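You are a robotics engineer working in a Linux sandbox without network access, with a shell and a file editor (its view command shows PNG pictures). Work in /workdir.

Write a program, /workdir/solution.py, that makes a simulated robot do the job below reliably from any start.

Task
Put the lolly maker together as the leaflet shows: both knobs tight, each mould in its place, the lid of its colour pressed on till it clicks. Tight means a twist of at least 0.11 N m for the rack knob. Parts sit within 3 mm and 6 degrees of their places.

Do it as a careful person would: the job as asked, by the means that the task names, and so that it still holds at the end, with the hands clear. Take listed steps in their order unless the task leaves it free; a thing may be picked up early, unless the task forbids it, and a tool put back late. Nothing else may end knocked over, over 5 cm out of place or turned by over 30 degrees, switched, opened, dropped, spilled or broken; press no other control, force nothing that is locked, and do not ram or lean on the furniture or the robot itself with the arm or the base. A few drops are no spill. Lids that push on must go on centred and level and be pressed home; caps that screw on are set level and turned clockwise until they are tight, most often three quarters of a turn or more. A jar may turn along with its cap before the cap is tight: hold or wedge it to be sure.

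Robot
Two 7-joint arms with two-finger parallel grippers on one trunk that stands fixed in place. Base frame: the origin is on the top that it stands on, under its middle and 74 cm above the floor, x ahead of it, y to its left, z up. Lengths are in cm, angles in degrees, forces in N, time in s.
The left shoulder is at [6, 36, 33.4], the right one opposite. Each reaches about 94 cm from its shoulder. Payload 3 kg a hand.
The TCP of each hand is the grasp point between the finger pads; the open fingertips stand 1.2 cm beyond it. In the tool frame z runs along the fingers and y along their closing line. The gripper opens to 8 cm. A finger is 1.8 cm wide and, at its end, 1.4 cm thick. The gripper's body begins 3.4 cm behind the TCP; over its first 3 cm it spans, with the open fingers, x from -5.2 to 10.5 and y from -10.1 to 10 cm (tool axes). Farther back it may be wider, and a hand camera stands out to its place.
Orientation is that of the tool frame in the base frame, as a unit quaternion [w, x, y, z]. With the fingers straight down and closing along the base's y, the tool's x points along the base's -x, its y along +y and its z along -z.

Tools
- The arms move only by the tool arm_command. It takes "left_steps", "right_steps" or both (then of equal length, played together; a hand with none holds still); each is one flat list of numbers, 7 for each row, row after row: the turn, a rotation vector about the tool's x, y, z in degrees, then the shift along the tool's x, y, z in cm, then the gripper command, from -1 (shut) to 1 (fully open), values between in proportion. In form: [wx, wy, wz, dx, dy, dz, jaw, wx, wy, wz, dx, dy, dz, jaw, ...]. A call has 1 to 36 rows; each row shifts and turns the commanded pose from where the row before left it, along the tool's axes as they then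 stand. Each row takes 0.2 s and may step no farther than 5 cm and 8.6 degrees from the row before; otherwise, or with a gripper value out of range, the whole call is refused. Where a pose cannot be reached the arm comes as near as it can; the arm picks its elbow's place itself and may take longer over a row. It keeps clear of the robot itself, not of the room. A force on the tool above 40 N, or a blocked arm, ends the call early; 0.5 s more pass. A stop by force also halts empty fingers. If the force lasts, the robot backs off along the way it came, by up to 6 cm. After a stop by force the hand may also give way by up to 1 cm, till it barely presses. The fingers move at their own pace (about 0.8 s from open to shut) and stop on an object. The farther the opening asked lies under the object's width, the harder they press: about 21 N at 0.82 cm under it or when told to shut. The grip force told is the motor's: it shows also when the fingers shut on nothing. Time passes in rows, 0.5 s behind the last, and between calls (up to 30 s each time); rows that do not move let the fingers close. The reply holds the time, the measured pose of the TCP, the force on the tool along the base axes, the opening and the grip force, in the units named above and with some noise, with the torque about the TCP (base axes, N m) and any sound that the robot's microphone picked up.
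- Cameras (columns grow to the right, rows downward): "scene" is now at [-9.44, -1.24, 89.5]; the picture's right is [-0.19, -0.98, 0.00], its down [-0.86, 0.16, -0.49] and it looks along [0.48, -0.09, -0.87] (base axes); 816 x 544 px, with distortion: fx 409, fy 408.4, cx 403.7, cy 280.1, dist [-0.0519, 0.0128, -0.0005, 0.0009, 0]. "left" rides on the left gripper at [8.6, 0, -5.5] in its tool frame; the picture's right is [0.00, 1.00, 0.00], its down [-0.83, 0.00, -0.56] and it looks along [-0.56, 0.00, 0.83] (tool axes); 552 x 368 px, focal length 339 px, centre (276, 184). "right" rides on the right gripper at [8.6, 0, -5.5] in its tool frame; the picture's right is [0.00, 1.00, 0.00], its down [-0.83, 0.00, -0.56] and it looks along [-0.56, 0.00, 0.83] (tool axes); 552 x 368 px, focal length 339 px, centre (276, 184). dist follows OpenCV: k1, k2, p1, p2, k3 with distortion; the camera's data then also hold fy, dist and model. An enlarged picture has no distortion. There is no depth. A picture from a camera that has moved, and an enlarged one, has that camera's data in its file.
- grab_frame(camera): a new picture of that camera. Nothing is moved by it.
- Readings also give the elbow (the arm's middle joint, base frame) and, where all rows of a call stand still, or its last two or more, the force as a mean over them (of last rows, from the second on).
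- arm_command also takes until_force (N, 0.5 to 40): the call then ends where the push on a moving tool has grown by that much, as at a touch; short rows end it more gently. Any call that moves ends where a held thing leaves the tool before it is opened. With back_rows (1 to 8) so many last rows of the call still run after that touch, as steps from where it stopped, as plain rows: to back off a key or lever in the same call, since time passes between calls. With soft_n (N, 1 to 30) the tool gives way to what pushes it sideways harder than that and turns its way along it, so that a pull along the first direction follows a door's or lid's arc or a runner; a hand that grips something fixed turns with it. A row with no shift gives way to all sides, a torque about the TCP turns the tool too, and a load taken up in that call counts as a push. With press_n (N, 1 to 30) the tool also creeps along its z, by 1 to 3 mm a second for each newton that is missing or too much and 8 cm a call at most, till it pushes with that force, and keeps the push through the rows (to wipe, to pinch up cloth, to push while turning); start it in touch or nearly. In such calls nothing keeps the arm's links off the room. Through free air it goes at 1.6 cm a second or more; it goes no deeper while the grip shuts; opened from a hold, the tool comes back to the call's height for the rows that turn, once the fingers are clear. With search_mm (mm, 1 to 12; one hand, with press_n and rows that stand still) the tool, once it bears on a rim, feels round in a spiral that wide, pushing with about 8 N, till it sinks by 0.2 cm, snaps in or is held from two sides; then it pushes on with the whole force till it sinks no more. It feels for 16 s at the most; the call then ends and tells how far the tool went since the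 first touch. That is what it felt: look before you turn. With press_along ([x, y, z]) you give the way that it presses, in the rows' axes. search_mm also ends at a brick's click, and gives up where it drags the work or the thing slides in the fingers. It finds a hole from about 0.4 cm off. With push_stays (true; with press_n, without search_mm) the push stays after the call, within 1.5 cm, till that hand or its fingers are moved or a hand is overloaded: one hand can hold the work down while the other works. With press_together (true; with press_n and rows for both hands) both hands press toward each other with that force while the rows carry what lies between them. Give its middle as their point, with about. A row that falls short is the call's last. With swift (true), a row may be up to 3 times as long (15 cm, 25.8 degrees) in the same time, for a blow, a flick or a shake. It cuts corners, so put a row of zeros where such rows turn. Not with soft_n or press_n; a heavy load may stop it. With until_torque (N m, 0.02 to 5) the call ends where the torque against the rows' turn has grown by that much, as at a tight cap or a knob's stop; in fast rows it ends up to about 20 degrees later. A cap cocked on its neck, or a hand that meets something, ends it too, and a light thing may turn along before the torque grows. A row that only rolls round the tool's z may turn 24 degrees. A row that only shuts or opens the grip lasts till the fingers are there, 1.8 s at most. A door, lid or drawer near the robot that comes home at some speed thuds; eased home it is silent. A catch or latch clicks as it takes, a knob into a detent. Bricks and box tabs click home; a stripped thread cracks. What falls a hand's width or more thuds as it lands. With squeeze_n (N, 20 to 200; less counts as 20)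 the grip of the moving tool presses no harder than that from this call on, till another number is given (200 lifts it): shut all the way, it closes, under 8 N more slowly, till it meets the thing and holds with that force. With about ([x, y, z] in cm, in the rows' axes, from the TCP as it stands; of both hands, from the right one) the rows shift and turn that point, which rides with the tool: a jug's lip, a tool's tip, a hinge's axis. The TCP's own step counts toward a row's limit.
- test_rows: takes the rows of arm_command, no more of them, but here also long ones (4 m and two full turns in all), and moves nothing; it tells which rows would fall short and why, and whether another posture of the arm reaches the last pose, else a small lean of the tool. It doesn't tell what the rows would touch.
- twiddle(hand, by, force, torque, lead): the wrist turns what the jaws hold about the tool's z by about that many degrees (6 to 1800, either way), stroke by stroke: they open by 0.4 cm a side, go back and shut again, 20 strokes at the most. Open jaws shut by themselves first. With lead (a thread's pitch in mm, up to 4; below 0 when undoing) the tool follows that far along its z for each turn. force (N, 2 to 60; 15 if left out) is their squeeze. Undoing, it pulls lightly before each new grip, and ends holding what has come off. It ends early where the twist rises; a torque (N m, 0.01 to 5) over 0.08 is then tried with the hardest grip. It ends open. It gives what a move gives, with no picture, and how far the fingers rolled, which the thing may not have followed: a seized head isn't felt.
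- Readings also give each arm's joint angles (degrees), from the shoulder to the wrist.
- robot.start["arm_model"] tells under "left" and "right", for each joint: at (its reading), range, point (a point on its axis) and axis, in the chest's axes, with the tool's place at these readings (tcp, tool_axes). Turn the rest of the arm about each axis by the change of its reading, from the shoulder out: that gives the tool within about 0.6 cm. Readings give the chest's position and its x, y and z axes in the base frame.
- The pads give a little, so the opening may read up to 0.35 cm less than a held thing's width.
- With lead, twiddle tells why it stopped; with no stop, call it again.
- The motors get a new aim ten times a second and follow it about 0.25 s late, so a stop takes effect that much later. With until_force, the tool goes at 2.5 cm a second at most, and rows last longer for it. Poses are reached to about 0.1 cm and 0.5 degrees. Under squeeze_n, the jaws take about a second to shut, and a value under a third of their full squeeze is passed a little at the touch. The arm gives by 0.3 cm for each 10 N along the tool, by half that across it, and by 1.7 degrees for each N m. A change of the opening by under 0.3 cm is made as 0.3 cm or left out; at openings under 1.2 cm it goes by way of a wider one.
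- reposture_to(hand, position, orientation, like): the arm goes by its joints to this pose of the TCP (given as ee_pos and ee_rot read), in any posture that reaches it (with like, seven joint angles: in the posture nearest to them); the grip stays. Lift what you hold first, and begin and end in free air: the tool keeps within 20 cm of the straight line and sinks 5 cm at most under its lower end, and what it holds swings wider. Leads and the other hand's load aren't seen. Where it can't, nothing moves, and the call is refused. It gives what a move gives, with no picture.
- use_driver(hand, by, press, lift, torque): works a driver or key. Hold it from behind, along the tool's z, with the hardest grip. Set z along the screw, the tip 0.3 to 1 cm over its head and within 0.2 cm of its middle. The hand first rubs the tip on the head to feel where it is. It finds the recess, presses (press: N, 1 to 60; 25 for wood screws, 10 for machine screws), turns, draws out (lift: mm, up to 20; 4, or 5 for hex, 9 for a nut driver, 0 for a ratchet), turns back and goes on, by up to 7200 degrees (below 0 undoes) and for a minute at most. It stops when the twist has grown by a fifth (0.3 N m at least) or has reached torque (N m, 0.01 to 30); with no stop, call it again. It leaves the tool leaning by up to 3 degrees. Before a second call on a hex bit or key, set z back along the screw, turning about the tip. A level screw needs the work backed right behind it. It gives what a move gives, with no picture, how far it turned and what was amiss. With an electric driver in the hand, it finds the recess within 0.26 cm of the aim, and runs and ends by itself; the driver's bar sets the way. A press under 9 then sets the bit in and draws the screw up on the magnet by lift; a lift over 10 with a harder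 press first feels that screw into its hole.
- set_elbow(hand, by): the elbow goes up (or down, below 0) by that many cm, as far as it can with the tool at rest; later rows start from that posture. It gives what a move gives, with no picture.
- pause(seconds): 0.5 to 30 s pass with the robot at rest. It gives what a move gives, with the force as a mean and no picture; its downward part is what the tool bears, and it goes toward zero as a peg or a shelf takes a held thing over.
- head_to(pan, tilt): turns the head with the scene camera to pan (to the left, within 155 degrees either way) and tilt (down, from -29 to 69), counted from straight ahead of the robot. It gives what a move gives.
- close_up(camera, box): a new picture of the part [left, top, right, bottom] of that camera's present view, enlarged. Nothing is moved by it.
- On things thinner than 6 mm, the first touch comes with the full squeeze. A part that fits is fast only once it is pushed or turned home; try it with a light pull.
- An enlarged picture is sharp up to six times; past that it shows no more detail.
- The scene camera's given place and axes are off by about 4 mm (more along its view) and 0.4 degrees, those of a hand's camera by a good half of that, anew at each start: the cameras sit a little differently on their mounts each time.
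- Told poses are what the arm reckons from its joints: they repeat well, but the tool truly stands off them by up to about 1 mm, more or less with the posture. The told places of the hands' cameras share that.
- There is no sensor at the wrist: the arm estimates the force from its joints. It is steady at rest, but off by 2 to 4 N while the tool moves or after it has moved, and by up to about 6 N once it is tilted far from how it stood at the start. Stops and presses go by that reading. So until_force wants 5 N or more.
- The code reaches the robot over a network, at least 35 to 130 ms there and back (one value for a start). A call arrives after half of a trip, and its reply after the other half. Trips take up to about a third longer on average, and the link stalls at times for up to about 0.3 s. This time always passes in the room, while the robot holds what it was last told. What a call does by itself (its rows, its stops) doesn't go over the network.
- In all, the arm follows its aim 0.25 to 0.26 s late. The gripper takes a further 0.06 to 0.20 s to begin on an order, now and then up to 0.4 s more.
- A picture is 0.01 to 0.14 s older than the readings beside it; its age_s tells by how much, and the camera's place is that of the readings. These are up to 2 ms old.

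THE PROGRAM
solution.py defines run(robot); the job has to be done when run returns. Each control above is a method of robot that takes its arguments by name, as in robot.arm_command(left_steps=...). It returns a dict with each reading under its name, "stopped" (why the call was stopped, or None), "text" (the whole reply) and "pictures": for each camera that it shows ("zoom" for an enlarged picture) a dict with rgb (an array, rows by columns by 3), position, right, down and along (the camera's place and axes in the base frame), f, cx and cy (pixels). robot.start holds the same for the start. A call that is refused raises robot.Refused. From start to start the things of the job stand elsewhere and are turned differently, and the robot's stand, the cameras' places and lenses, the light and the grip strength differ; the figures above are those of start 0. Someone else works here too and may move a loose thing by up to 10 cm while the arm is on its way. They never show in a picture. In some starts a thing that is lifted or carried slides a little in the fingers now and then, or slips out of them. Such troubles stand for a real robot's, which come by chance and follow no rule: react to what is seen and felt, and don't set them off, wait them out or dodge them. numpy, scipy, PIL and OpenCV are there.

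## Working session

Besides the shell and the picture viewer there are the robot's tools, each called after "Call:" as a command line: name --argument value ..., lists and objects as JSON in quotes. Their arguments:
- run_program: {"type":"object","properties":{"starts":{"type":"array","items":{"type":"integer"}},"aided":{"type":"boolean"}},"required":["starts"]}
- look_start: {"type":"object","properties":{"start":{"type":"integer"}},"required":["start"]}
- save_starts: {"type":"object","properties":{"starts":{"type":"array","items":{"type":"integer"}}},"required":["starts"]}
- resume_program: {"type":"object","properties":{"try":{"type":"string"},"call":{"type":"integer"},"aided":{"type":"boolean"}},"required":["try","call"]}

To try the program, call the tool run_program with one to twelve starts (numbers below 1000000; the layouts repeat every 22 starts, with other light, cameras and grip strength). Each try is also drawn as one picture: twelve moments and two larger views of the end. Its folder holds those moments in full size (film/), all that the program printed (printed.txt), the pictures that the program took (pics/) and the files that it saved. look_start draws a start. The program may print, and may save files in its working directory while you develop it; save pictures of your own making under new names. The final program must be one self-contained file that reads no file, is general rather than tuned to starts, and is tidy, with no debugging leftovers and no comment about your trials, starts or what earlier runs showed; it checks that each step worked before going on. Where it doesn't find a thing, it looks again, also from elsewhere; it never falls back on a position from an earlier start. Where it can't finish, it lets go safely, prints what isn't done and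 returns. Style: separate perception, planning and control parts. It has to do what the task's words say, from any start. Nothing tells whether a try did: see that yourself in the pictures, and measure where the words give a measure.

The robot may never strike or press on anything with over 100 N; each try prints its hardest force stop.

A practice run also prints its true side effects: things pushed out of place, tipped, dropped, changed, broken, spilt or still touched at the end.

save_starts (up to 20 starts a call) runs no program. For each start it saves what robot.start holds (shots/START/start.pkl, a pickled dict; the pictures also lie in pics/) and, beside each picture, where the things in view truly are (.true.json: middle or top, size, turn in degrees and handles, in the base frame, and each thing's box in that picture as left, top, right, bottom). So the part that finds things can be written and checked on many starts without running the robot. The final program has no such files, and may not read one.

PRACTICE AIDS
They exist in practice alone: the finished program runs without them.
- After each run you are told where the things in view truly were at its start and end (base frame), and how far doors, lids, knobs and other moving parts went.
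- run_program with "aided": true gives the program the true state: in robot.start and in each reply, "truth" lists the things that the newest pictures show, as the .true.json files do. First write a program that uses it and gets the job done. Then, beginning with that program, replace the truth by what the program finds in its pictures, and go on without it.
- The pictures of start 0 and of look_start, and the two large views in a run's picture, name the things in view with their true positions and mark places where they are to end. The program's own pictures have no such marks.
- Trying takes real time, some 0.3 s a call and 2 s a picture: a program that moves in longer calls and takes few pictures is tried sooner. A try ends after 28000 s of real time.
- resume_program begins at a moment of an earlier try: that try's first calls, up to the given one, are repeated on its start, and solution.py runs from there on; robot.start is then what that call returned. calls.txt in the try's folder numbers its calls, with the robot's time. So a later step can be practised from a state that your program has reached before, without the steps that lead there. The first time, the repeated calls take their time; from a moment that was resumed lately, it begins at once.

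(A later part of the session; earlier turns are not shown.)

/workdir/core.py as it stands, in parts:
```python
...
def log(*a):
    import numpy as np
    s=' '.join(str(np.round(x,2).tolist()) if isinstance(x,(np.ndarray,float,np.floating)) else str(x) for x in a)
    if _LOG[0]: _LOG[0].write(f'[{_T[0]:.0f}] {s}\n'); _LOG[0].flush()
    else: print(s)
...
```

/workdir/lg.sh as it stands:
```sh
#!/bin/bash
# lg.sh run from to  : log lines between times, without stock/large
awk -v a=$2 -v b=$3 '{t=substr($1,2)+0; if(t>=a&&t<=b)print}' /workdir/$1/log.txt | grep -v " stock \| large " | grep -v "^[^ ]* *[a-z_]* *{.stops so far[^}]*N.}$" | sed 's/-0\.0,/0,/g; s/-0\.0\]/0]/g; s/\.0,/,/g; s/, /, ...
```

Call:
run_program --starts '[165,145,129,130,131,133,134]'

```text
start 165: the program ran to its end; ended at 2370 s after 1986 calls; force stops 0; side effects: none; picture: runs/035_start165/film.png
truly, at the start (base frame, cm): lolly stand middle [43.8, 8.2, 3.0], turned 23.0 degrees; mould rack middle [22.3, -17.3, 2.2], turned 45.0 degrees; red lolly mould middle [29.0, -27.9, 4.1], turned -64.0 degrees; yellow lolly mould middle [24.5, -0.8, 3.3], turned 132.0 degrees; green lolly mould middle [18.5, -38.7, 1.5], turned 146.0 degrees; green lolly mould middle [44.3, -15.1, 3.3], turned -140.0 degrees; red lolly mould middle [28.4, -35.8, 4.1], turned -61.0 degrees; yellow lolly mould middle [55.1, -6.4, 3.3], turned -157.0 degrees; rack knob middle [81.3, 10.7, 0.8], turned -131.0 degrees; rack knob middle [69.0, -0.7, 0.8], turned 23.0 degrees; red lolly lid middle [71.4, 22.6, 5.5], turned 45.0 degrees; yellow lolly lid middle [70.3, 13.6, 3.1], turned 114.0 degrees; green lolly lid middle [71.4, 33.2, 5.5], turned 45.0 degrees; green lolly lid middle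 [78.8, 21.8, 3.1], turned 126.0 degrees; red lolly lid middle [66.1, 27.9, 5.5], turned 45.0 degrees; yellow lolly lid middle [76.7, 27.9, 5.5], turned 45.0 degrees
truly, at the end (base frame, cm): lolly stand middle [43.8, 8.5, 3.0], turned 24.0 degrees; mould rack middle [43.8, 8.6, 4.4], turned 24.0 degrees; red lolly mould middle [29.0, -27.9, 4.1], turned -64.0 degrees; yellow lolly mould middle [24.5, -0.8, 3.3], turned 132.0 degrees; green lolly mould middle [18.5, -38.7, 1.5], turned 146.0 degrees; green lolly mould middle [44.3, -15.1, 3.3], turned -140.0 degrees; red lolly mould middle [28.4, -35.8, 4.1], turned -61.0 degrees; yellow lolly mould middle [55.1, -6.4, 3.3], turned -157.0 degrees; rack knob middle [33.9, 4.1, 5.5], turned 87.0 degrees; rack knob middle [53.7, 12.9, 5.6], turned 17.0 degrees; red lolly lid middle [71.4, 22.6, 5.5], turned 45.0 degrees; yellow lolly lid middle [70.3, 13.6, 3.1], turned 114.0 degrees; green lolly lid middle [71.4, 33.2, 5.5], turned 45.0 degrees; green lolly lid middle [78.8, 21.8, 3.1], turned 126.0 degrees; red lolly lid middle [66.1, 27.9, 5.5], turned 45.0 degrees; yellow lolly lid middle [76.7, 27.9, 5.5], turned 45.0 degrees
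Trouble with the left knob: the knob does not sit at the right height.
Trouble with the left knob: the left hand is stopped on its way in.
Trouble with the right knob: there is no grip on any knob for it.
Trouble with the right knob: there is no grip on any knob for it.
Trouble with the right knob: there is no grip on the knob.
Trouble with the right knob: there is no grip on any knob for it.
Trouble with the right knob: there is no grip on any knob for it.
Trouble with the right knob: there is no grip on any knob for it.
Trouble with the right knob: the knob is not down and tight.
Trouble with the right knob: the knob is not down and tight.
Trouble with the right knob: the knob is not down and tight.
Trouble with the right knob: the knob is not down and tight.
Trouble with the right knob: the knob is not down and tight.
Not done: the right knob, the red mould at the back left, the yellow mould at the back middle, the green mould at the back right, the green mould at the front left, the red mould at the front middle, the yellow mould at the front right, the red lid at the back left, the yellow lid at the back middle, the green lid at the back right, the green lid at the front left, the red lid at the front middle, the yellow lid at the front right.

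start 145: the program ran to its end; ended at 1683 s after 1187 calls; force stops 0; side effects: none; picture: runs/035_start145/film.png
truly, at the start (base frame, cm): lolly stand middle [48.8, 1.4, 3.0], turned 59.0 degrees; mould rack middle [21.4, -15.6, 2.2], turned 48.0 degrees; red lolly mould middle [26.9, -25.3, 4.1], turned 44.0 degrees; yellow lolly mould middle [40.6, -15.6, 4.1], turned -130.0 degrees; green lolly mould middle [52.7, -16.8, 3.3], turned -69.0 degrees; green lolly mould middle [44.7, -24.1, 1.5], turned 63.0 degrees; red lolly mould middle [37.1, -35.3, 3.3], turned 121.0 degrees; yellow lolly mould middle [32.5, -17.4, 4.1], turned 48.0 degrees; rack knob middle [76.5, 36.7, 1.6], turned -95.0 degrees; rack knob middle [64.8, -5.5, 0.8], turned 22.0 degrees; red lolly lid middle [74.7, 18.8, 2.5], turned 39.0 degrees; yellow lolly lid middle [80.0, 18.4, 3.1], turned 158.0 degrees; green lolly lid middle [72.7, 29.8, 3.1], turned -147.0 degrees; green lolly lid middle [63.4, 15.3, 5.4], turned 160.0 degrees; red lolly lid middle [66.1, 28.9, 5.5], turned 41.0 degrees; yellow lolly lid middle [78.1, 26.4, 5.5], turned 78.0 degrees
truly, at the end (base frame, cm): lolly stand middle [48.7, 1.3, 3.0], turned 58.0 degrees; mould rack middle [48.7, 1.4, 4.4], turned 59.0 degrees; red lolly mould middle [43.3, -2.0, 4.1], turned 39.0 degrees; yellow lolly mould middle [46.3, 2.8, 4.1], turned -127.0 degrees; green lolly mould middle [49.3, 7.6, 4.1], turned -28.0 degrees; green lolly mould middle [48.3, -5.0, 4.1], turned -51.0 degrees; red lolly mould middle [51.3, -0.2, 4.1], turned -163.0 degrees; yellow lolly mould middle [54.2, 4.6, 4.1], turned 172.0 degrees; rack knob middle [54.4, 10.5, 5.5], turned 115.0 degrees; rack knob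 middle [43.1, -7.9, 5.5], turned 15.0 degrees; red lolly lid middle [51.3, -0.2, 6.7], turned 164.0 degrees; yellow lolly lid middle [54.2, 4.6, 6.7], turned -123.0 degrees; green lolly lid middle [48.3, -5.0, 6.7], turned -120.0 degrees; green lolly lid middle [49.3, 7.6, 6.7], turned 147.0 degrees; red lolly lid middle [43.3, -2.0, 6.7], turned -35.0 degrees; yellow lolly lid middle [46.3, 2.8, 6.7], turned 18.0 degrees
The lolly maker is put together.

start 129: the program ran to its end; ended at 1153 s after 770 calls; force stops 0; side effects: none; picture: runs/035_start129/film.png
truly, at the start (base frame, cm): lolly stand middle [49.2, 3.2, 3.0], turned 42.0 degrees; mould rack middle [22.3, -17.3, 2.2], turned 45.0 degrees; red lolly mould middle [28.1, -24.9, 4.1], turned 45.0 degrees; yellow lolly mould middle [18.7, -7.8, 3.3], turned 14.0 degrees; green lolly mould middle [50.4, -21.4, 3.3], turned -124.0 degrees; green lolly mould middle [41.0, -28.1, 3.3], turned -63.0 degrees; red lolly mould middle [26.3, -35.4, 4.1], turned 137.0 degrees; yellow lolly mould middle [49.9, -12.9, 3.3], turned -88.0 degrees; rack knob middle [65.2, 36.4, 0.9], turned -34.0 degrees; rack knob middle [83.0, 23.4, 1.6], turned -174.0 degrees; red lolly lid middle [72.5, 16.9, 3.1], turned -149.0 degrees; yellow lolly lid middle [56.6, 28.1, 2.3], turned -128.0 degrees; green lolly lid middle [71.2, 32.7, 5.5], turned 46.0 degrees; green lolly lid middle [72.5, 7.7, 3.1], turned -160.0 degrees; red lolly lid middle [65.9, 27.3, 5.5], turned 46.0 degrees; yellow lolly lid middle [76.6, 27.5, 5.5], turned 46.0 degrees
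truly, at the end (base frame, cm): lolly stand middle [49.0, 3.2, 3.0], turned 42.0 degrees; mould rack middle [49.1, 3.2, 4.4], turned 42.0 degrees; red lolly mould middle [28.1, -24.9, 4.1], turned 45.0 degrees; yellow lolly mould middle [18.7, -7.8, 3.3], turned 14.0 degrees; green lolly mould middle [50.4, -21.4, 3.3], turned -124.0 degrees; green lolly mould middle [41.0, -28.1, 3.3], turned -63.0 degrees; red lolly mould middle [26.3, -35.4, 4.1], turned 136.0 degrees; yellow lolly mould middle [49.9, -12.9, 3.3], turned -88.0 degrees; rack knob middle [40.5, 13.9, 1.3], turned -134.0 degrees; rack knob middle [41.0, -4.0, 5.5], turned -80.0 degrees; red lolly lid middle [72.5, 16.9, 3.1], turned -149.0 degrees; yellow lolly lid middle [56.6, 28.1, 2.3], turned -128.0 degrees; green lolly lid middle [71.2, 32.7, 5.5], turned 46.0 degrees; green lolly lid middle [72.5, 7.7, 3.1], turned -160.0 degrees; red lolly lid middle [65.9, 27.3, 5.5], turned 46.0 degrees; yellow lolly lid middle [76.6, 27.5, 5.5], turned 46.0 degrees
Trouble with the right knob: the knob does not sit at the right height.
Trouble with the right knob: the parts have been moved about too often.
Not done: the right knob, the red mould at the back left, the yellow mould at the back middle, the green mould at the back right, the green mould at the front left, the red mould at the front middle, the yellow mould at the front right, the red lid at the back left, the yellow lid at the back middle, the green lid at the back right, the green lid at the front left, the red lid at the front middle, the yellow lid at the front right.

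start 130: the program ran to its end; ended at 1319 s after 1026 calls; force stops 0; side effects: none; picture: runs/035_start130/film.png
truly, at the start (base frame, cm): lolly stand middle [42.4, 6.4, 3.0], turned 61.0 degrees; mould rack middle [19.4, -14.7, 2.2], turned 52.0 degrees; red lolly mould middle [26.1, -21.6, 4.1], turned 52.0 degrees; yellow lolly mould middle [58.3, -6.2, 3.3], turned 53.0 degrees; green lolly mould middle [33.0, -27.6, 4.1], turned -122.0 degrees; green lolly mould middle [39.2, -14.9, 4.1], turned -137.0 degrees; red lolly mould middle [51.4, -20.9, 3.3], turned -52.0 degrees; yellow lolly mould middle [30.6, -15.9, 4.1], turned 52.0 degrees; rack knob middle [82.0, 12.9, 0.8], turned 109.0 degrees; rack knob middle [90.4, 18.6, 0.8], turned -105.0 degrees; red lolly lid middle [71.4, 22.6, 5.5], turned 45.0 degrees; yellow lolly lid middle [63.3, 18.0, 5.4], turned -139.0 degrees; green lolly lid middle [71.4, 33.2, 5.5], turned 45.0 degrees; green lolly lid middle [83.5, 32.7, 2.2], turned -68.0 degrees; red lolly lid middle [66.1, 27.9, 5.5], turned 45.0 degrees; yellow lolly lid middle [76.7, 27.9, 5.5], turned 45.0 degrees
truly, at the end (base frame, cm): lolly stand middle [42.1, 6.2, 3.0], turned 60.0 degrees; mould rack middle [42.1, 6.2, 4.4], turned 60.0 degrees; red lolly mould middle [44.7, 4.7, 4.1], turned 73.0 degrees; yellow lolly mould middle [39.7, 7.5, 4.1], turned 178.0 degrees; green lolly mould middle [42.0, 0.0, 4.1], turned -156.0 degrees; green lolly mould middle [42.4, 12.5, 4.1], turned -148.0 degrees; red lolly mould middle [36.9, 2.7, 4.1], turned 35.0 degrees; yellow lolly mould middle [47.4, 9.7, 4.1], turned 150.0 degrees; rack knob middle [36.8, -3.2, 5.5], turned -65.0 degrees; rack knob middle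 [47.5, 15.6, 5.5], turned -32.0 degrees; red lolly lid middle [44.7, 4.7, 6.7], turned -25.0 degrees; yellow lolly lid middle [47.4, 9.7, 6.7], turned -167.0 degrees; green lolly lid middle [42.4, 12.5, 6.7], turned 15.0 degrees; green lolly lid middle [42.0, 0.0, 6.7], turned 11.0 degrees; red lolly lid middle [36.9, 2.7, 6.7], turned -7.0 degrees; yellow lolly lid middle [39.7, 7.5, 6.7], turned 39.0 degrees
The lolly maker is put together.

start 131: the program ran to its end; ended at 1403 s after 1051 calls; force stops 0; side effects: none; picture: runs/035_start131/film.png
truly, at the start (base frame, cm): lolly stand middle [43.6, 6.5, 3.0], turned 35.0 degrees; mould rack middle [20.6, -17.0, 2.2], turned 46.0 degrees; red lolly mould middle [26.6, -24.4, 4.1], turned 46.0 degrees; yellow lolly mould middle [51.3, -17.2, 3.3], turned 155.0 degrees; green lolly mould middle [19.8, -32.6, 4.1], turned -4.0 degrees; green lolly mould middle [55.5, -7.0, 3.3], turned 26.0 degrees; red lolly mould middle [26.8, -36.5, 4.1], turned 128.0 degrees; yellow lolly mould middle [32.9, -18.4, 4.1], turned 145.0 degrees; rack knob middle [80.1, 14.5, 1.6], turned 54.0 degrees; rack knob middle [72.0, 40.9, 1.6], turned -30.0 degrees; red lolly lid middle [72.5, 18.5, 3.1], turned 45.0 degrees; yellow lolly lid middle [59.6, 33.3, 1.8], turned 85.0 degrees; green lolly lid middle [71.4, 33.2, 5.5], turned 45.0 degrees; green lolly lid middle [61.9, 37.0, 2.3], turned -142.0 degrees; red lolly lid middle [66.1, 27.9, 5.5], turned 45.0 degrees; yellow lolly lid middle [76.7, 27.9, 5.5], turned 45.0 degrees
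truly, at the end (base frame, cm): lolly stand middle [43.6, 6.8, 3.0], turned 34.0 degrees; mould rack middle [43.6, 6.9, 4.4], turned 34.0 degrees; red lolly mould middle [37.3, 6.1, 4.1], turned 6.0 degrees; yellow lolly mould middle [42.0, 9.2, 4.1], turned -170.0 degrees; green lolly mould middle [40.6, 1.4, 4.1], turned -25.0 degrees; green lolly mould middle [46.7, 12.3, 4.1], turned 22.0 degrees; red lolly mould middle [45.3, 4.4, 4.1], turned 96.0 degrees; yellow lolly mould middle [49.8, 7.6, 4.1], turned -90.0 degrees; rack knob middle [52.6, 12.8, 5.5], turned -55.0 degrees; rack knob middle [34.6, 0.9, 5.5], turned -168.0 degrees; red lolly lid middle [45.3, 4.4, 6.7], turned 84.0 degrees; yellow lolly lid middle [49.8, 7.6, 6.7], turned -66.0 degrees; green lolly lid middle [46.7, 12.3, 6.7], turned 9.0 degrees; green lolly lid middle [40.6, 1.4, 6.7], turned 47.0 degrees; red lolly lid middle [37.3, 6.1, 6.7], turned -25.0 degrees; yellow lolly lid middle [42.0, 9.2, 6.7], turned -15.0 degrees
The lolly maker is put together.

start 133: the program ran to its end; ended at 1331 s after 1024 calls; force stops 0; side effects: none; picture: runs/035_start133/film.png
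truly, at the start (base frame, cm): lolly stand middle [45.8, 3.1, 3.0], turned 54.0 degrees; mould rack middle [20.9, -16.0, 2.2], turned 46.0 degrees; red lolly mould middle [26.9, -23.4, 4.1], turned 46.0 degrees; yellow lolly mould middle [34.9, -26.2, 4.1], turned -125.0 degrees; green lolly mould middle [32.5, -37.0, 3.3], turned 146.0 degrees; green lolly mould middle [60.1, 0.1, 3.3], turned -100.0 degrees; red lolly mould middle [52.3, -17.4, 3.3], turned 140.0 degrees; yellow lolly mould middle [45.3, -20.7, 3.3], turned 8.0 degrees; rack knob middle [54.0, 29.0, 0.8], turned 47.0 degrees; rack knob middle [77.3, 10.6, 1.6], turned 119.0 degrees; red lolly lid middle [71.4, 22.6, 5.5], turned 45.0 degrees; yellow lolly lid middle [62.3, 34.6, 2.2], turned -39.0 degrees; green lolly lid middle [71.4, 33.2, 5.5], turned 45.0 degrees; green lolly lid middle [82.0, 39.4, 2.3], turned 51.0 degrees; red lolly lid middle [66.1, 27.9, 5.5], turned 45.0 degrees; yellow lolly lid middle [76.7, 27.9, 5.5], turned 45.0 degrees
truly, at the end (base frame, cm): lolly stand middle [45.5, 3.4, 3.0], turned 54.0 degrees; mould rack middle [45.5, 3.4, 4.4], turned 54.0 degrees; red lolly mould middle [47.9, 1.7, 4.1], turned 79.0 degrees; yellow lolly mould middle [51.2, 6.3, 4.1], turned -89.0 degrees; green lolly mould middle [44.5, -2.8, 4.1], turned 104.0 degrees; green lolly mould middle [46.5, 9.7, 4.1], turned -95.0 degrees; red lolly mould middle [39.9, 0.5, 4.1], turned -126.0 degrees; yellow lolly mould middle [43.1, 5.1, 4.1], turned 64.0 degrees; rack knob middle [39.2, -5.4, 5.5], turned -24.0 degrees; rack knob middle [51.8, 12.2, 5.5], turned 25.0 degrees; red lolly lid middle [47.9, 1.7, 6.7], turned 3.0 degrees; yellow lolly lid middle [51.2, 6.3, 6.7], turned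 -85.0 degrees; green lolly lid middle [46.5, 9.7, 6.7], turned -5.0 degrees; green lolly lid middle [44.5, -2.8, 6.7], turned 56.0 degrees; red lolly lid middle [39.9, 0.5, 6.7], turned -96.0 degrees; yellow lolly lid middle [43.1, 5.1, 6.7], turned 27.0 degrees
The lolly maker is put together.

start 134: the program ran to its end; ended at 1451 s after 1060 calls; force stops 0; side effects: none; picture: runs/035_start134/film.png
truly, at the start (base frame, cm): lolly stand middle [45.2, 3.9, 3.0], turned 34.0 degrees; mould rack middle [22.3, -17.3, 2.2], turned 45.0 degrees; red lolly mould middle [28.1, -24.9, 4.1], turned 45.0 degrees; yellow lolly mould middle [59.6, -8.8, 3.3], turned -144.0 degrees; green lolly mould middle [43.4, -28.9, 3.3], turned 129.0 degrees; green lolly mould middle [37.5, -15.6, 4.1], turned -124.0 degrees; red lolly mould middle [24.9, -44.5, 3.3], turned 114.0 degrees; yellow lolly mould middle [49.5, -11.2, 3.3], turned -157.0 degrees; rack knob middle [70.3, 14.8, 1.6], turned 39.0 degrees; rack knob middle [86.8, 16.9, 0.8], turned -155.0 degrees; red lolly lid middle [71.4, 22.6, 5.5], turned 45.0 degrees; yellow lolly lid middle [56.8, 32.6, 2.3], turned 136.0 degrees; green lolly lid middle [71.4, 33.2, 5.5], turned 45.0 degrees; green lolly lid middle [66.0, 38.2, 2.2], turned -122.0 degrees; red lolly lid middle [66.1, 27.9, 5.5], turned 45.0 degrees; yellow lolly lid middle [76.7, 27.9, 5.5], turned 45.0 degrees
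truly, at the end (base frame, cm): lolly stand middle [49.2, 6.1, 3.0], turned 28.0 degrees; mould rack middle [49.2, 6.2, 4.4], turned 28.0 degrees; red lolly mould middle [42.9, 6.2, 4.1], turned 59.0 degrees; yellow lolly mould middle [47.7, 8.7, 4.1], turned -119.0 degrees; green lolly mould middle [52.9, 11.4, 4.1], turned -110.0 degrees; green lolly mould middle [45.6, 1.1, 4.1], turned -91.0 degrees; red lolly mould middle [50.6, 3.6, 4.1], turned 68.0 degrees; yellow lolly mould middle [55.5, 6.3, 4.1], turned -144.0 degrees; rack knob middle [39.6, 1.1, 5.5], turned -69.0 degrees; rack knob middle [58.7, 11.2, 5.5], turned -53.0 degrees; red lolly lid middle [42.9, 6.2, 6.7], turned -5.0 degrees; yellow lolly lid middle [55.5, 6.3, 6.7], turned -151.0 degrees; green lolly lid middle [52.9, 11.4, 6.7], turned 17.0 degrees; green lolly lid middle [45.6, 1.1, 6.7], turned 9.0 degrees; red lolly lid middle [50.6, 3.6, 6.7], turned -28.0 degrees; yellow lolly lid middle [47.7, 8.7, 6.7], turned 11.0 degrees
Trouble with the right knob: the stand is not where it was.
The lolly maker is put together.
```

```bash
cd /workdir; ./lg.sh runs/035_start165 150 1000 150 | grep -v rolled | head -150
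```

```text
[206] stand [0.01,-0.06,0] -0.03 sup 0.96 0.72
[206] mounted 0 loose 15
[206] STEP the rack
[238] stand [0.1,0.18,0] -0.24 sup 0.91 0.54
[238] pick rack [22.26,-17.34,1.77] tilt 0.0 left place 0 2.68 4.2 cost 4.43 [6.88,31.21,63.73,131.05,-43.23,42.72,-123.5]
[243] confirm rack [22.26,-17.34,1.77] shift 0.05 sup 0.97 0.73 share 0.34
[243] joint [22.25,-17.29,1.79] tilt 0.0 sup 0.89
[249] advance left short [0.02,0,0.04] force [0.7,1.1,-0.4]
[251] closed left gap 2.66 for 2.68 force [0.6,1.2,-0.9]
[254] held [0.04,0.01,-0.08] [0.31,0.43,0.06] sup 0.95 0.26 gap 2.66
[254] STEP the rack
[254] place left [45.25,12.17,4.82] tilt 0.53 4.18 cost 1.38 [-51.04,31.59,78.42,141.6,-48.53,43.3,-181.43]
[259] stand [0,0,0.0] 0.0 sup 0.0 0.0
[259] stand [-0.1,-0.05,0.0] 0.26 sup 1.0 0.68
[259] held [-0.04,0,-0.01] [0.08,-0.14,0.08] sup 0.79 0.26 gap 2.66
[265] advance left short [-0.01,0.04,-0.03] force [-1.4,0.7,-1.9]
[265] stand [0,0,0.0] 0.0 sup 0.0 0.0
[265] stand [-0.12,-0.09,0.0] 0.28 sup 1.0 0.56
[265] held [0.01,0,0.0] [0.02,0.1,0.0] sup 0.84 0.26 gap 2.66
[271] STOP row 4 (left hand): force 
[271] sunk [0.01,-0.04,1.81] force [-0.9,1.5,-1.7]
[273] sunk [0.01,0.04,0.04] force [-1,3,0.6]
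[277] stand [-0.08,0.01,0] 0.01 sup 0.55 0.56
[277] seated rack [0.01,0.07,-0.01] tilt 0.12 sup 0.96 0.71
[277] STEP the left knob
[277] pick knob [69.01,-0.66,0.75] tilt 0.0 right place 0 2.64 4.84 cost 3.35 [30.87,43.41,-2.01,83.25,1.71,53.37,-24.41]
[296] confirm knob [69.01,-0.66,0.75] shift 0.04 sup 1.0 1.0 share 0.84
[296] joint [69,-0.68,0.75] tilt 0.0 sup 0.99
[301] advance right short [-0.03,0,-0.04] force [-0.5,-0.3,1.8]
[302] closed right gap 2.53 for 2.64 force [-0.4,-0.3,1.8]
[305] held [0,0,0.0] [0,0.01,0.0] sup 1.0 0.45 gap 2.53
[305] STEP the left knob
[305] place right [33.83,4.09,6.25] tilt 0.01 4.04 cost 1.83 [-20.08,31.29,72.98,136.67,-46.22,43.46,-150.95]
[314] stand [0.07,0.06,-0.01] 0.38 sup 0.96 0.35
[314] held [-0.01,0,-0.01] [0.01,0.33,0.0] sup 1.0 0.44 gap 2.53
[318] advance right short [-0.04,-0.04,0.02] force [-0.6,-1.5,2.4]
[318] stand [0,0.06,-0.01] -0.09 sup 0.96 0.32
[318] held [0,0,0.02] [0.01,-0.41,0.0] sup 0.97 0.36 gap 2.53
[324] STOP row 8 (right hand): force 
[324] sunk [-0.02,0.03,1.01] force [0.3,-1.7,2.5]
[328] stand [0.03,-0.07,0] -0.12 sup 0.93 0.35
[328] seated knob [0,0.01,-1.38] tilt 0.03 sup 0.67 0.3
[328] TROUBLE the knob does not sit at the right height 
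[340] stand [-0.02,0.01,0.01] -0.03 sup 0.96 0.72
[340] mounted 1 loose 13
[340] missing 1 sweep False [[36,-12,0.0],[43.83,8.43,0.0]]
[366] stand [-0.02,-0.03,0.0] -0.2 sup 0.97 0.7
[366] mounted 1 loose 14
[366] STEP the left knob
[366] pick knob [81.32,10.74,0.75] tilt 0.0 left place -8 2.64 4.84 cost 4.08 [12.36,54.99,9.01,65.15,-6.13,52.7,-14.87]
[392] confirm knob [81.32,10.74,0.75] shift 0.08 sup 1.0 1.0 share 0.78
[392] joint [81.33,10.76,0.75] tilt 0.0 sup 0.98
[396] STOP row 10 (left hand): force 
[396] advance left short [0.05,0.04,-1.28] force [0,0.7,-0.4]
[398] STOP row 4 (left hand): force 
[398] advance left short [-0.01,0.05,-1.3] force [-0.3,0.9,0.3]
[398] TROUBLE the left hand is stopped on its way in 
[429] stand [-0.02,-0.01,0] 0.14 sup 0.95 0.9
[429] mounted 1 loose 14
[429] STEP the left knob
[429] pick knob [79.86,8.13,0.75] tilt 0.0 left place -8 2.64 4.84 cost 3.88 [11.94,55.71,12.21,63.83,-4.87,55.88,-46.53]
[441] confirm knob [79.86,8.13,0.75] shift 0.07 sup 1.0 1.0 share 0.53
[441] joint [79.87,8.14,0.75] tilt 0.0 sup 1.0
[446] advance left short [-0.02,0.01,-0.02] force [-1.4,1.2,-1.4]
[447] closed left gap 2.46 for 2.64 force [-1.3,1.3,-1.4]
[450] held [-0.01,0.01,0] [-0.01,-0.31,0.0] sup 1.0 0.44 gap 2.46
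[450] STEP the left knob
[450] place left [33.88,4.11,6.36] tilt 7.69 4.04 cost 1.79 [-41.3,29.66,84.52,145.52,-37.21,45.14,-117.67]
[459] stand [0.11,0.02,0] -0.36 sup 0.97 0.27
[459] held [0,0,-0.01] [-0.01,0.17,0] sup 1.0 0.43 gap 2.46
[465] advance left short [0.02,0,-0.05] force [0.1,1.7,-0.5]
[465] stand [0,0.01,0.0] 0.09 sup 0.96 0.28
[465] held [-0.01,0,-0.01] [0.02,0.19,-0.01] sup 1.0 0.44 gap 2.46
[471] STOP row 7 (left hand): force 
[471] sunk [0.03,-0.07,1.07] force [0,1.1,-0.6]
[474] stand [-0.02,-0.02,0] -0.09 sup 0.86 0.27
[474] seated knob [0,-0.04,0.67] tilt 0.12 sup 1.0 0.66
[474] STEP the left knob
[479] stand [-0.13,0.02,-0.01] 0.1 sup 0.99 0.5
[486] advance left short [-0.04,-0.03,0.05] force [-0.1,1.3,1.0]
[487] closed left gap 2.56 for 2.64 force [-0.1,1.4,1.2]
[487] screw right [20.82,11.53,33.3,139.52,-12.18,31.38,-19.09] [-30.52,27.39,55.67,129.14,-35.89,40.39,-106.2]
[492] stand [0.02,-0.01,0.01] 0.39 sup 0.9 0.58
[496] advance right short [-0.02,0,0] force [-0.4,0.7,1.2]
[497] closed right gap 2.46 for 2.64 force [-0.3,0.3,1.4]
[501] closed right gap 2.46 for 2.64 force [1.5,-0.5,0.4]
[523] closed right gap 2.46 for 2.64 force [0,-0.8,-0.4]
[544] closed right gap 2.46 for 2.64 force [1.1,-1.1,0.9]
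[562] closed right gap 2.46 for 2.64 force [0.3,-0.4,0.1]
[579] closed right gap 2.46 for 2.64 force [0.9,-0.5,-0.1]
[597] closed right gap 2.46 for 2.64 force [0.2,-0.9,1.0]
[619] closed right gap 2.46 for 2.64 force [1.3,-1.6,3.0]
[638] closed right gap 2.46 for 2.64 force [1.8,-0.1,-0.8]
[658] closed right gap 2.46 for 2.64 force [-1.4,-0.7,2.1]
[664] closed right gap 2.62 for 2.64 force [0.2,-0.7,0.2]
[667] closed right gap 2.53 for 2.64 force [0.3,-0.1,0.1]
[670] {'right hand out of reach,approached as far as the arm can': 'row 2 (row 2: joint 7 at its end (1 is at the shoulder); short by 0.0 cm and 3.0 d
[671] closed right gap 2.53 for 2.64 force [0,-0.2,-0.7]
[674] closed right gap 2.59 for 2.64 force [0,-2.2,-0.7]
[675] {'right hand out of reach,approached as far as the arm can': 'row 1 (row 1: joint 7 at its end (1 is at the shoulder); short by 0.0 cm and 6.0 d
[676] closed right gap 2.53 for 2.64 force [0.6,-0.9,-1.3]
[681] stand [0.01,0.08,0.03] -0.23 sup 0.81 0.55
[681] seated knob [-0.03,-0.01,0.22] tilt 0.07 sup 1.0 0.55
[685] STEP the right knob
[685] TROUBLE there is no grip on any knob for it 
[717] stand [0,-0.16,0.0] 0.09 sup 0.96 0.84
[717] mounted 2 loose 13
[717] STEP the right knob
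[717] TROUBLE there is no grip on any knob for it 
[752] stand [0.02,-0.02,0] -0.01 sup 0.95 0.84
[752] mounted 2 loose 13
[752] STEP the right knob
[752] pick knob [36.67,-13.12,1.54] tilt 0.0 left place 0 2.64 4.84 cost 3.93 [13.24,30.28,45.73,119.61,-32.05,42.88,-62.64]
[763] confirm knob [36.67,-13.12,1.54] shift 0.18 sup 0.98 1.0 share 0.67
[763] joint [36.69,-13.11,1.55] tilt 180.0 sup 0.96
[763] TROUBLE there is no grip on the knob 
[777] stand [0.07,0.12,0.0] 0.01 sup 0.97 0.5
[777] mounted 2 loose 13
[777] STEP the right knob
[777] TROUBLE there is no grip on any knob for it 
[812] stand [-0.05,-0.11,0] -0.01 sup 0.96 0.84
[812] mounted 2 loose 13
[812] STEP the right knob
[812] TROUBLE there is no grip on any knob for it 
[847] stand [-0.01,-0.02,0.0] -0.01 sup 0.95 0.84
[847] mounted 2 loose 13
[847] STEP the right knob
[847] TROUBLE there is no grip on any knob for it 
[880] stand [0.01,0,0] 0.01 sup 0.96 0.84
[880] mounted 2 loose 13
[880] STEP the right knob
[880] pick knob [36.67,-13.13,1.54] tilt 0.0 left place 0 2.64 4.84 cost 3.95 [4.42,36.56,55.66,118.6,-42.11,47.19,-134.86]
[892] confirm knob [36.67,-13.13,1.54] shift 0.11 sup 0.92 1.0 share 0.72
[892] joint [36.71,-13.14,1.54] tilt 0.0 sup 0.94
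[896] advance left short [-0.06,0,0.01] force [-0.6,1.2,-0.3]
[897] closed left gap 2.62 for 2.64 force [-0.5,1.3,-0.4]
[900] held [-0.01,0,0.18] [-0.01,1.8,0.0] sup 0.93 0.49 gap 2.62
[900] STEP the right knob
[900] place left [53.77,12.58,6.43] tilt 1.8 4.04 cost 0.99 [-36.53,31.6,62.88,127.36,-39.74,46.47,-143.44]
[905] stand [-0.03,0.06,0] -0.18 sup 0.97 0.66
[905] held [-0.01,0,0.02] [0,-0.38,0.0] sup 0.88 0.38 gap 2.62
[914] advance left short [0.04,-0.01,-0.05] force [0.7,0.9,-1.9]
[914] stand [-0.02,0,0.0] -0.1 sup 0.87 0.4
[914] held [0,0,0.01] [0,-0.37,0.0] sup 0.89 0.2 gap 2.62
[922] STOP row 15 (left hand): force 
[922] sunk [0.02,0.12,-0.19] force [-0.2,-0.3,-0.3]
[925] stand [-0.04,0.07,0] 0.43 sup 0.95 0.67
[925] seated knob [0.01,0.01,-0.29] tilt 0.07 sup 0.96 0.28
[925] STEP the right knob
[936] stand [0.06,-0.02,0.0] 0.28 sup 0.92 0.46
```

```bash
cd /workdir; cat > kn.sh <<'E'
#!/bin/bash
grep "rolled\|closed.*2.64\|left the tool\|limit\|seated knob" $1/log.txt | awk '/closed/{printf "\n%s c%s: ",$1,$5; next} /rolled/{if($3!=p)printf "%s ",$3; else printf ". "; p=$3; next} {printf " <<%s>>",substr($0,1,70)}' | cut -c1-150
E
chmod +x kn.sh; ./kn.sh runs/035_start165 | tail -60
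```

```text
[1247] c2.56: 
[1259] c2.5: 
[1264] c2.46: 2.46 . . . . . . . . . . . . . . 
[1281] c2.43: 2.43 . . . . . . . . . . . . . . 
[1298] c2.46: 2.46 . . . . . . . . . . . . . . 
[1316] c2.43: 2.43 . . . . . . . . . . . . . . 
[1334] c2.43: . . . . . . . . . . . . . . . 
[1354] c2.46: 2.46 . . . . . . . . . . . . . . 
[1372] c2.43: 2.43 . . . . . . . . . . . . . . 
[1389] c2.46: 2.46 . . . . . . . . . . . . . . 
[1407] c2.43: 2.43 . . . . . . . . . . . . . . 
[1425] c2.43: . . . . . . . . . . . . . . . 
[1443] c2.43: . . . . . . . . . . . . . . . 
[1461] c2.43: . . . . . . . . . . . . . . . 
[1478] c2.43: . . . . . . . . . . . . . . .  <<[1494]   seated knob [0.01, -0.0, -0.43] tilt 0.05 sup 1.0 0.38>>
[1530] c2.62: 
[1544] c2.46: 
[1548] c2.46: 2.46 . . . . . . . . . . . . . . 
[1566] c2.46: . . . . . . . . . . . . . . . 
[1583] c2.46: . . . . . . . . . . . . . . . 
[1604] c2.46: . . . . . . . . . . . . . . . 
[1622] c2.46: . . . . . . . . . . . . . . . 
[1640] c2.46: . . . . . . . . . . . . . . . 
[1657] c2.46: . . . . . . . . . . . . . . . 
[1675] c2.46: . . . . . . . . . . . . . . . 
[1695] c2.43: 2.43 . . . . . . . . . . . . . . 
[1712] c2.43: . . . . . . . . . . . . . . . 
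[1731] c2.46: 2.46 . . . . . . . . . . . . . . 
[1749] c2.46: . . . . . . . . . . . . . . . 
[1766] c2.46: . . . . . . . . . . . . . . .  <<[1782]   seated knob [0.01, -0.0, -0.45] tilt 0.05 sup 1.0 0.36>>
[1818] c2.56: 
[1829] c2.43: 
[1834] c2.46: . . . . . . . . . . . . . . . 
[1851] c2.43: 2.43 . . . . . . . . . . . . . . 
[1869] c2.43: . . . . . . . . . . . . . . . 
[1886] c2.43: . . . . . . . . . . . . . . . 
[1904] c2.43: . . . . . . . . . . . . . . . 
[1922] c2.43: . . . . . . . . . . . . . . . 
[1941] c2.43: . . . . . . . . . . . . . . . 
[1960] c2.43: . . . . . . . . . . . . . . . 
[1980] c2.43: . . . . . . . . . . . . . . . 
[1998] c2.43: . . . . . . . . . . . . . . . 
[2017] c2.43: . . . . . . . . . . . . . . . 
[2036] c2.43: . . . . . . . . . . . . . . . 
[2055] c2.43: . . . . . . . . . . . . . . .  <<[2070]   seated knob [0.02, 0.0, -0.37] tilt 0.07 sup 1.0 0.39>>
[2107] c2.56: 
[2117] c2.46: 
[2121] c2.43: . . . . . . . . . . . . . . . 
[2139] c2.46: 2.46 . . . . . . . . . . . . . . 
[2156] c2.46: . . . . . . . . . . . . . . . 
[2174] c2.43: 2.43 . . . . . . . . . . . . . . 
[2196] c2.46: 2.46 . . . . . . . . . . . . . . 
[2214] c2.46: . . . . . . . . . . . . . . . 
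[2232] c2.46: . . . . . . . . . . . . . . . 
[2249] c2.46: . . . . . . . . . . . . . . . 
[2267] c2.46: . . . . . . . . . . . . . . . 
[2284] c2.46: . . . . . . . . . . . . . . . 
[2302] c2.46: . . . . . . . . . . . . . . . 
[2320] c2.46: . . . . . . . . . . . . . . . 
[2337] c2.46: . . . . . . . . . . . . . . .  <<[2353]   seated knob [0.02, 0.0, -0.41] tilt 0.06 sup 1.0 0.4>>
```

```bash
cd /workdir && wc -l src/* && cat lg.sh kn.sh
```

```text
   218 src/00_base.py
    66 src/05_things.py
   304 src/10_views.py
   451 src/12_search.py
    41 src/15_world.py
   257 src/20_kin.py
   326 src/25_grips.py
   119 src/30_control.py
    55 src/32_motion.py
    41 src/35_eyes.py
   282 src/40_scout.py
   353 src/45_handler.py
   188 src/50_job.py
  2701 total
#!/bin/bash
# lg.sh run from to  : log lines between times, without stock/large
awk -v a=$2 -v b=$3 '{t=substr($1,2)+0; if(t>=a&&t<=b)print}' /workdir/$1/log.txt | grep -v " stock \| large " | grep -v "^[^ ]* *[a-z_]* *{.stops so far[^}]*N.}$" | sed 's/-0\.0,/0,/g; s/-0\.0\]/0]/g; s/\.0,/,/g; s/, /,/g; s/   */ /g' | sed -E 's/([0-9]\.[0-9]{2})[0-9]+/\1/g' | sed 's/STOP stopped in row/STOP row/; s/the force on the tool changed by as much as was asked/force/; s/arm_command //' | cut -c1-${4:-170}
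#!/bin/bash
grep "rolled\|closed.*2.64\|left the tool\|limit\|seated knob" $1/log.txt | awk '/closed/{printf "\n%s c%s: ",$1,$5; next} /rolled/{if($3!=p)printf "%s ",$3; else printf ". "; p=$3; next} {printf " <<%s>>",substr($0,1,70)}' | cut -c1-150
```

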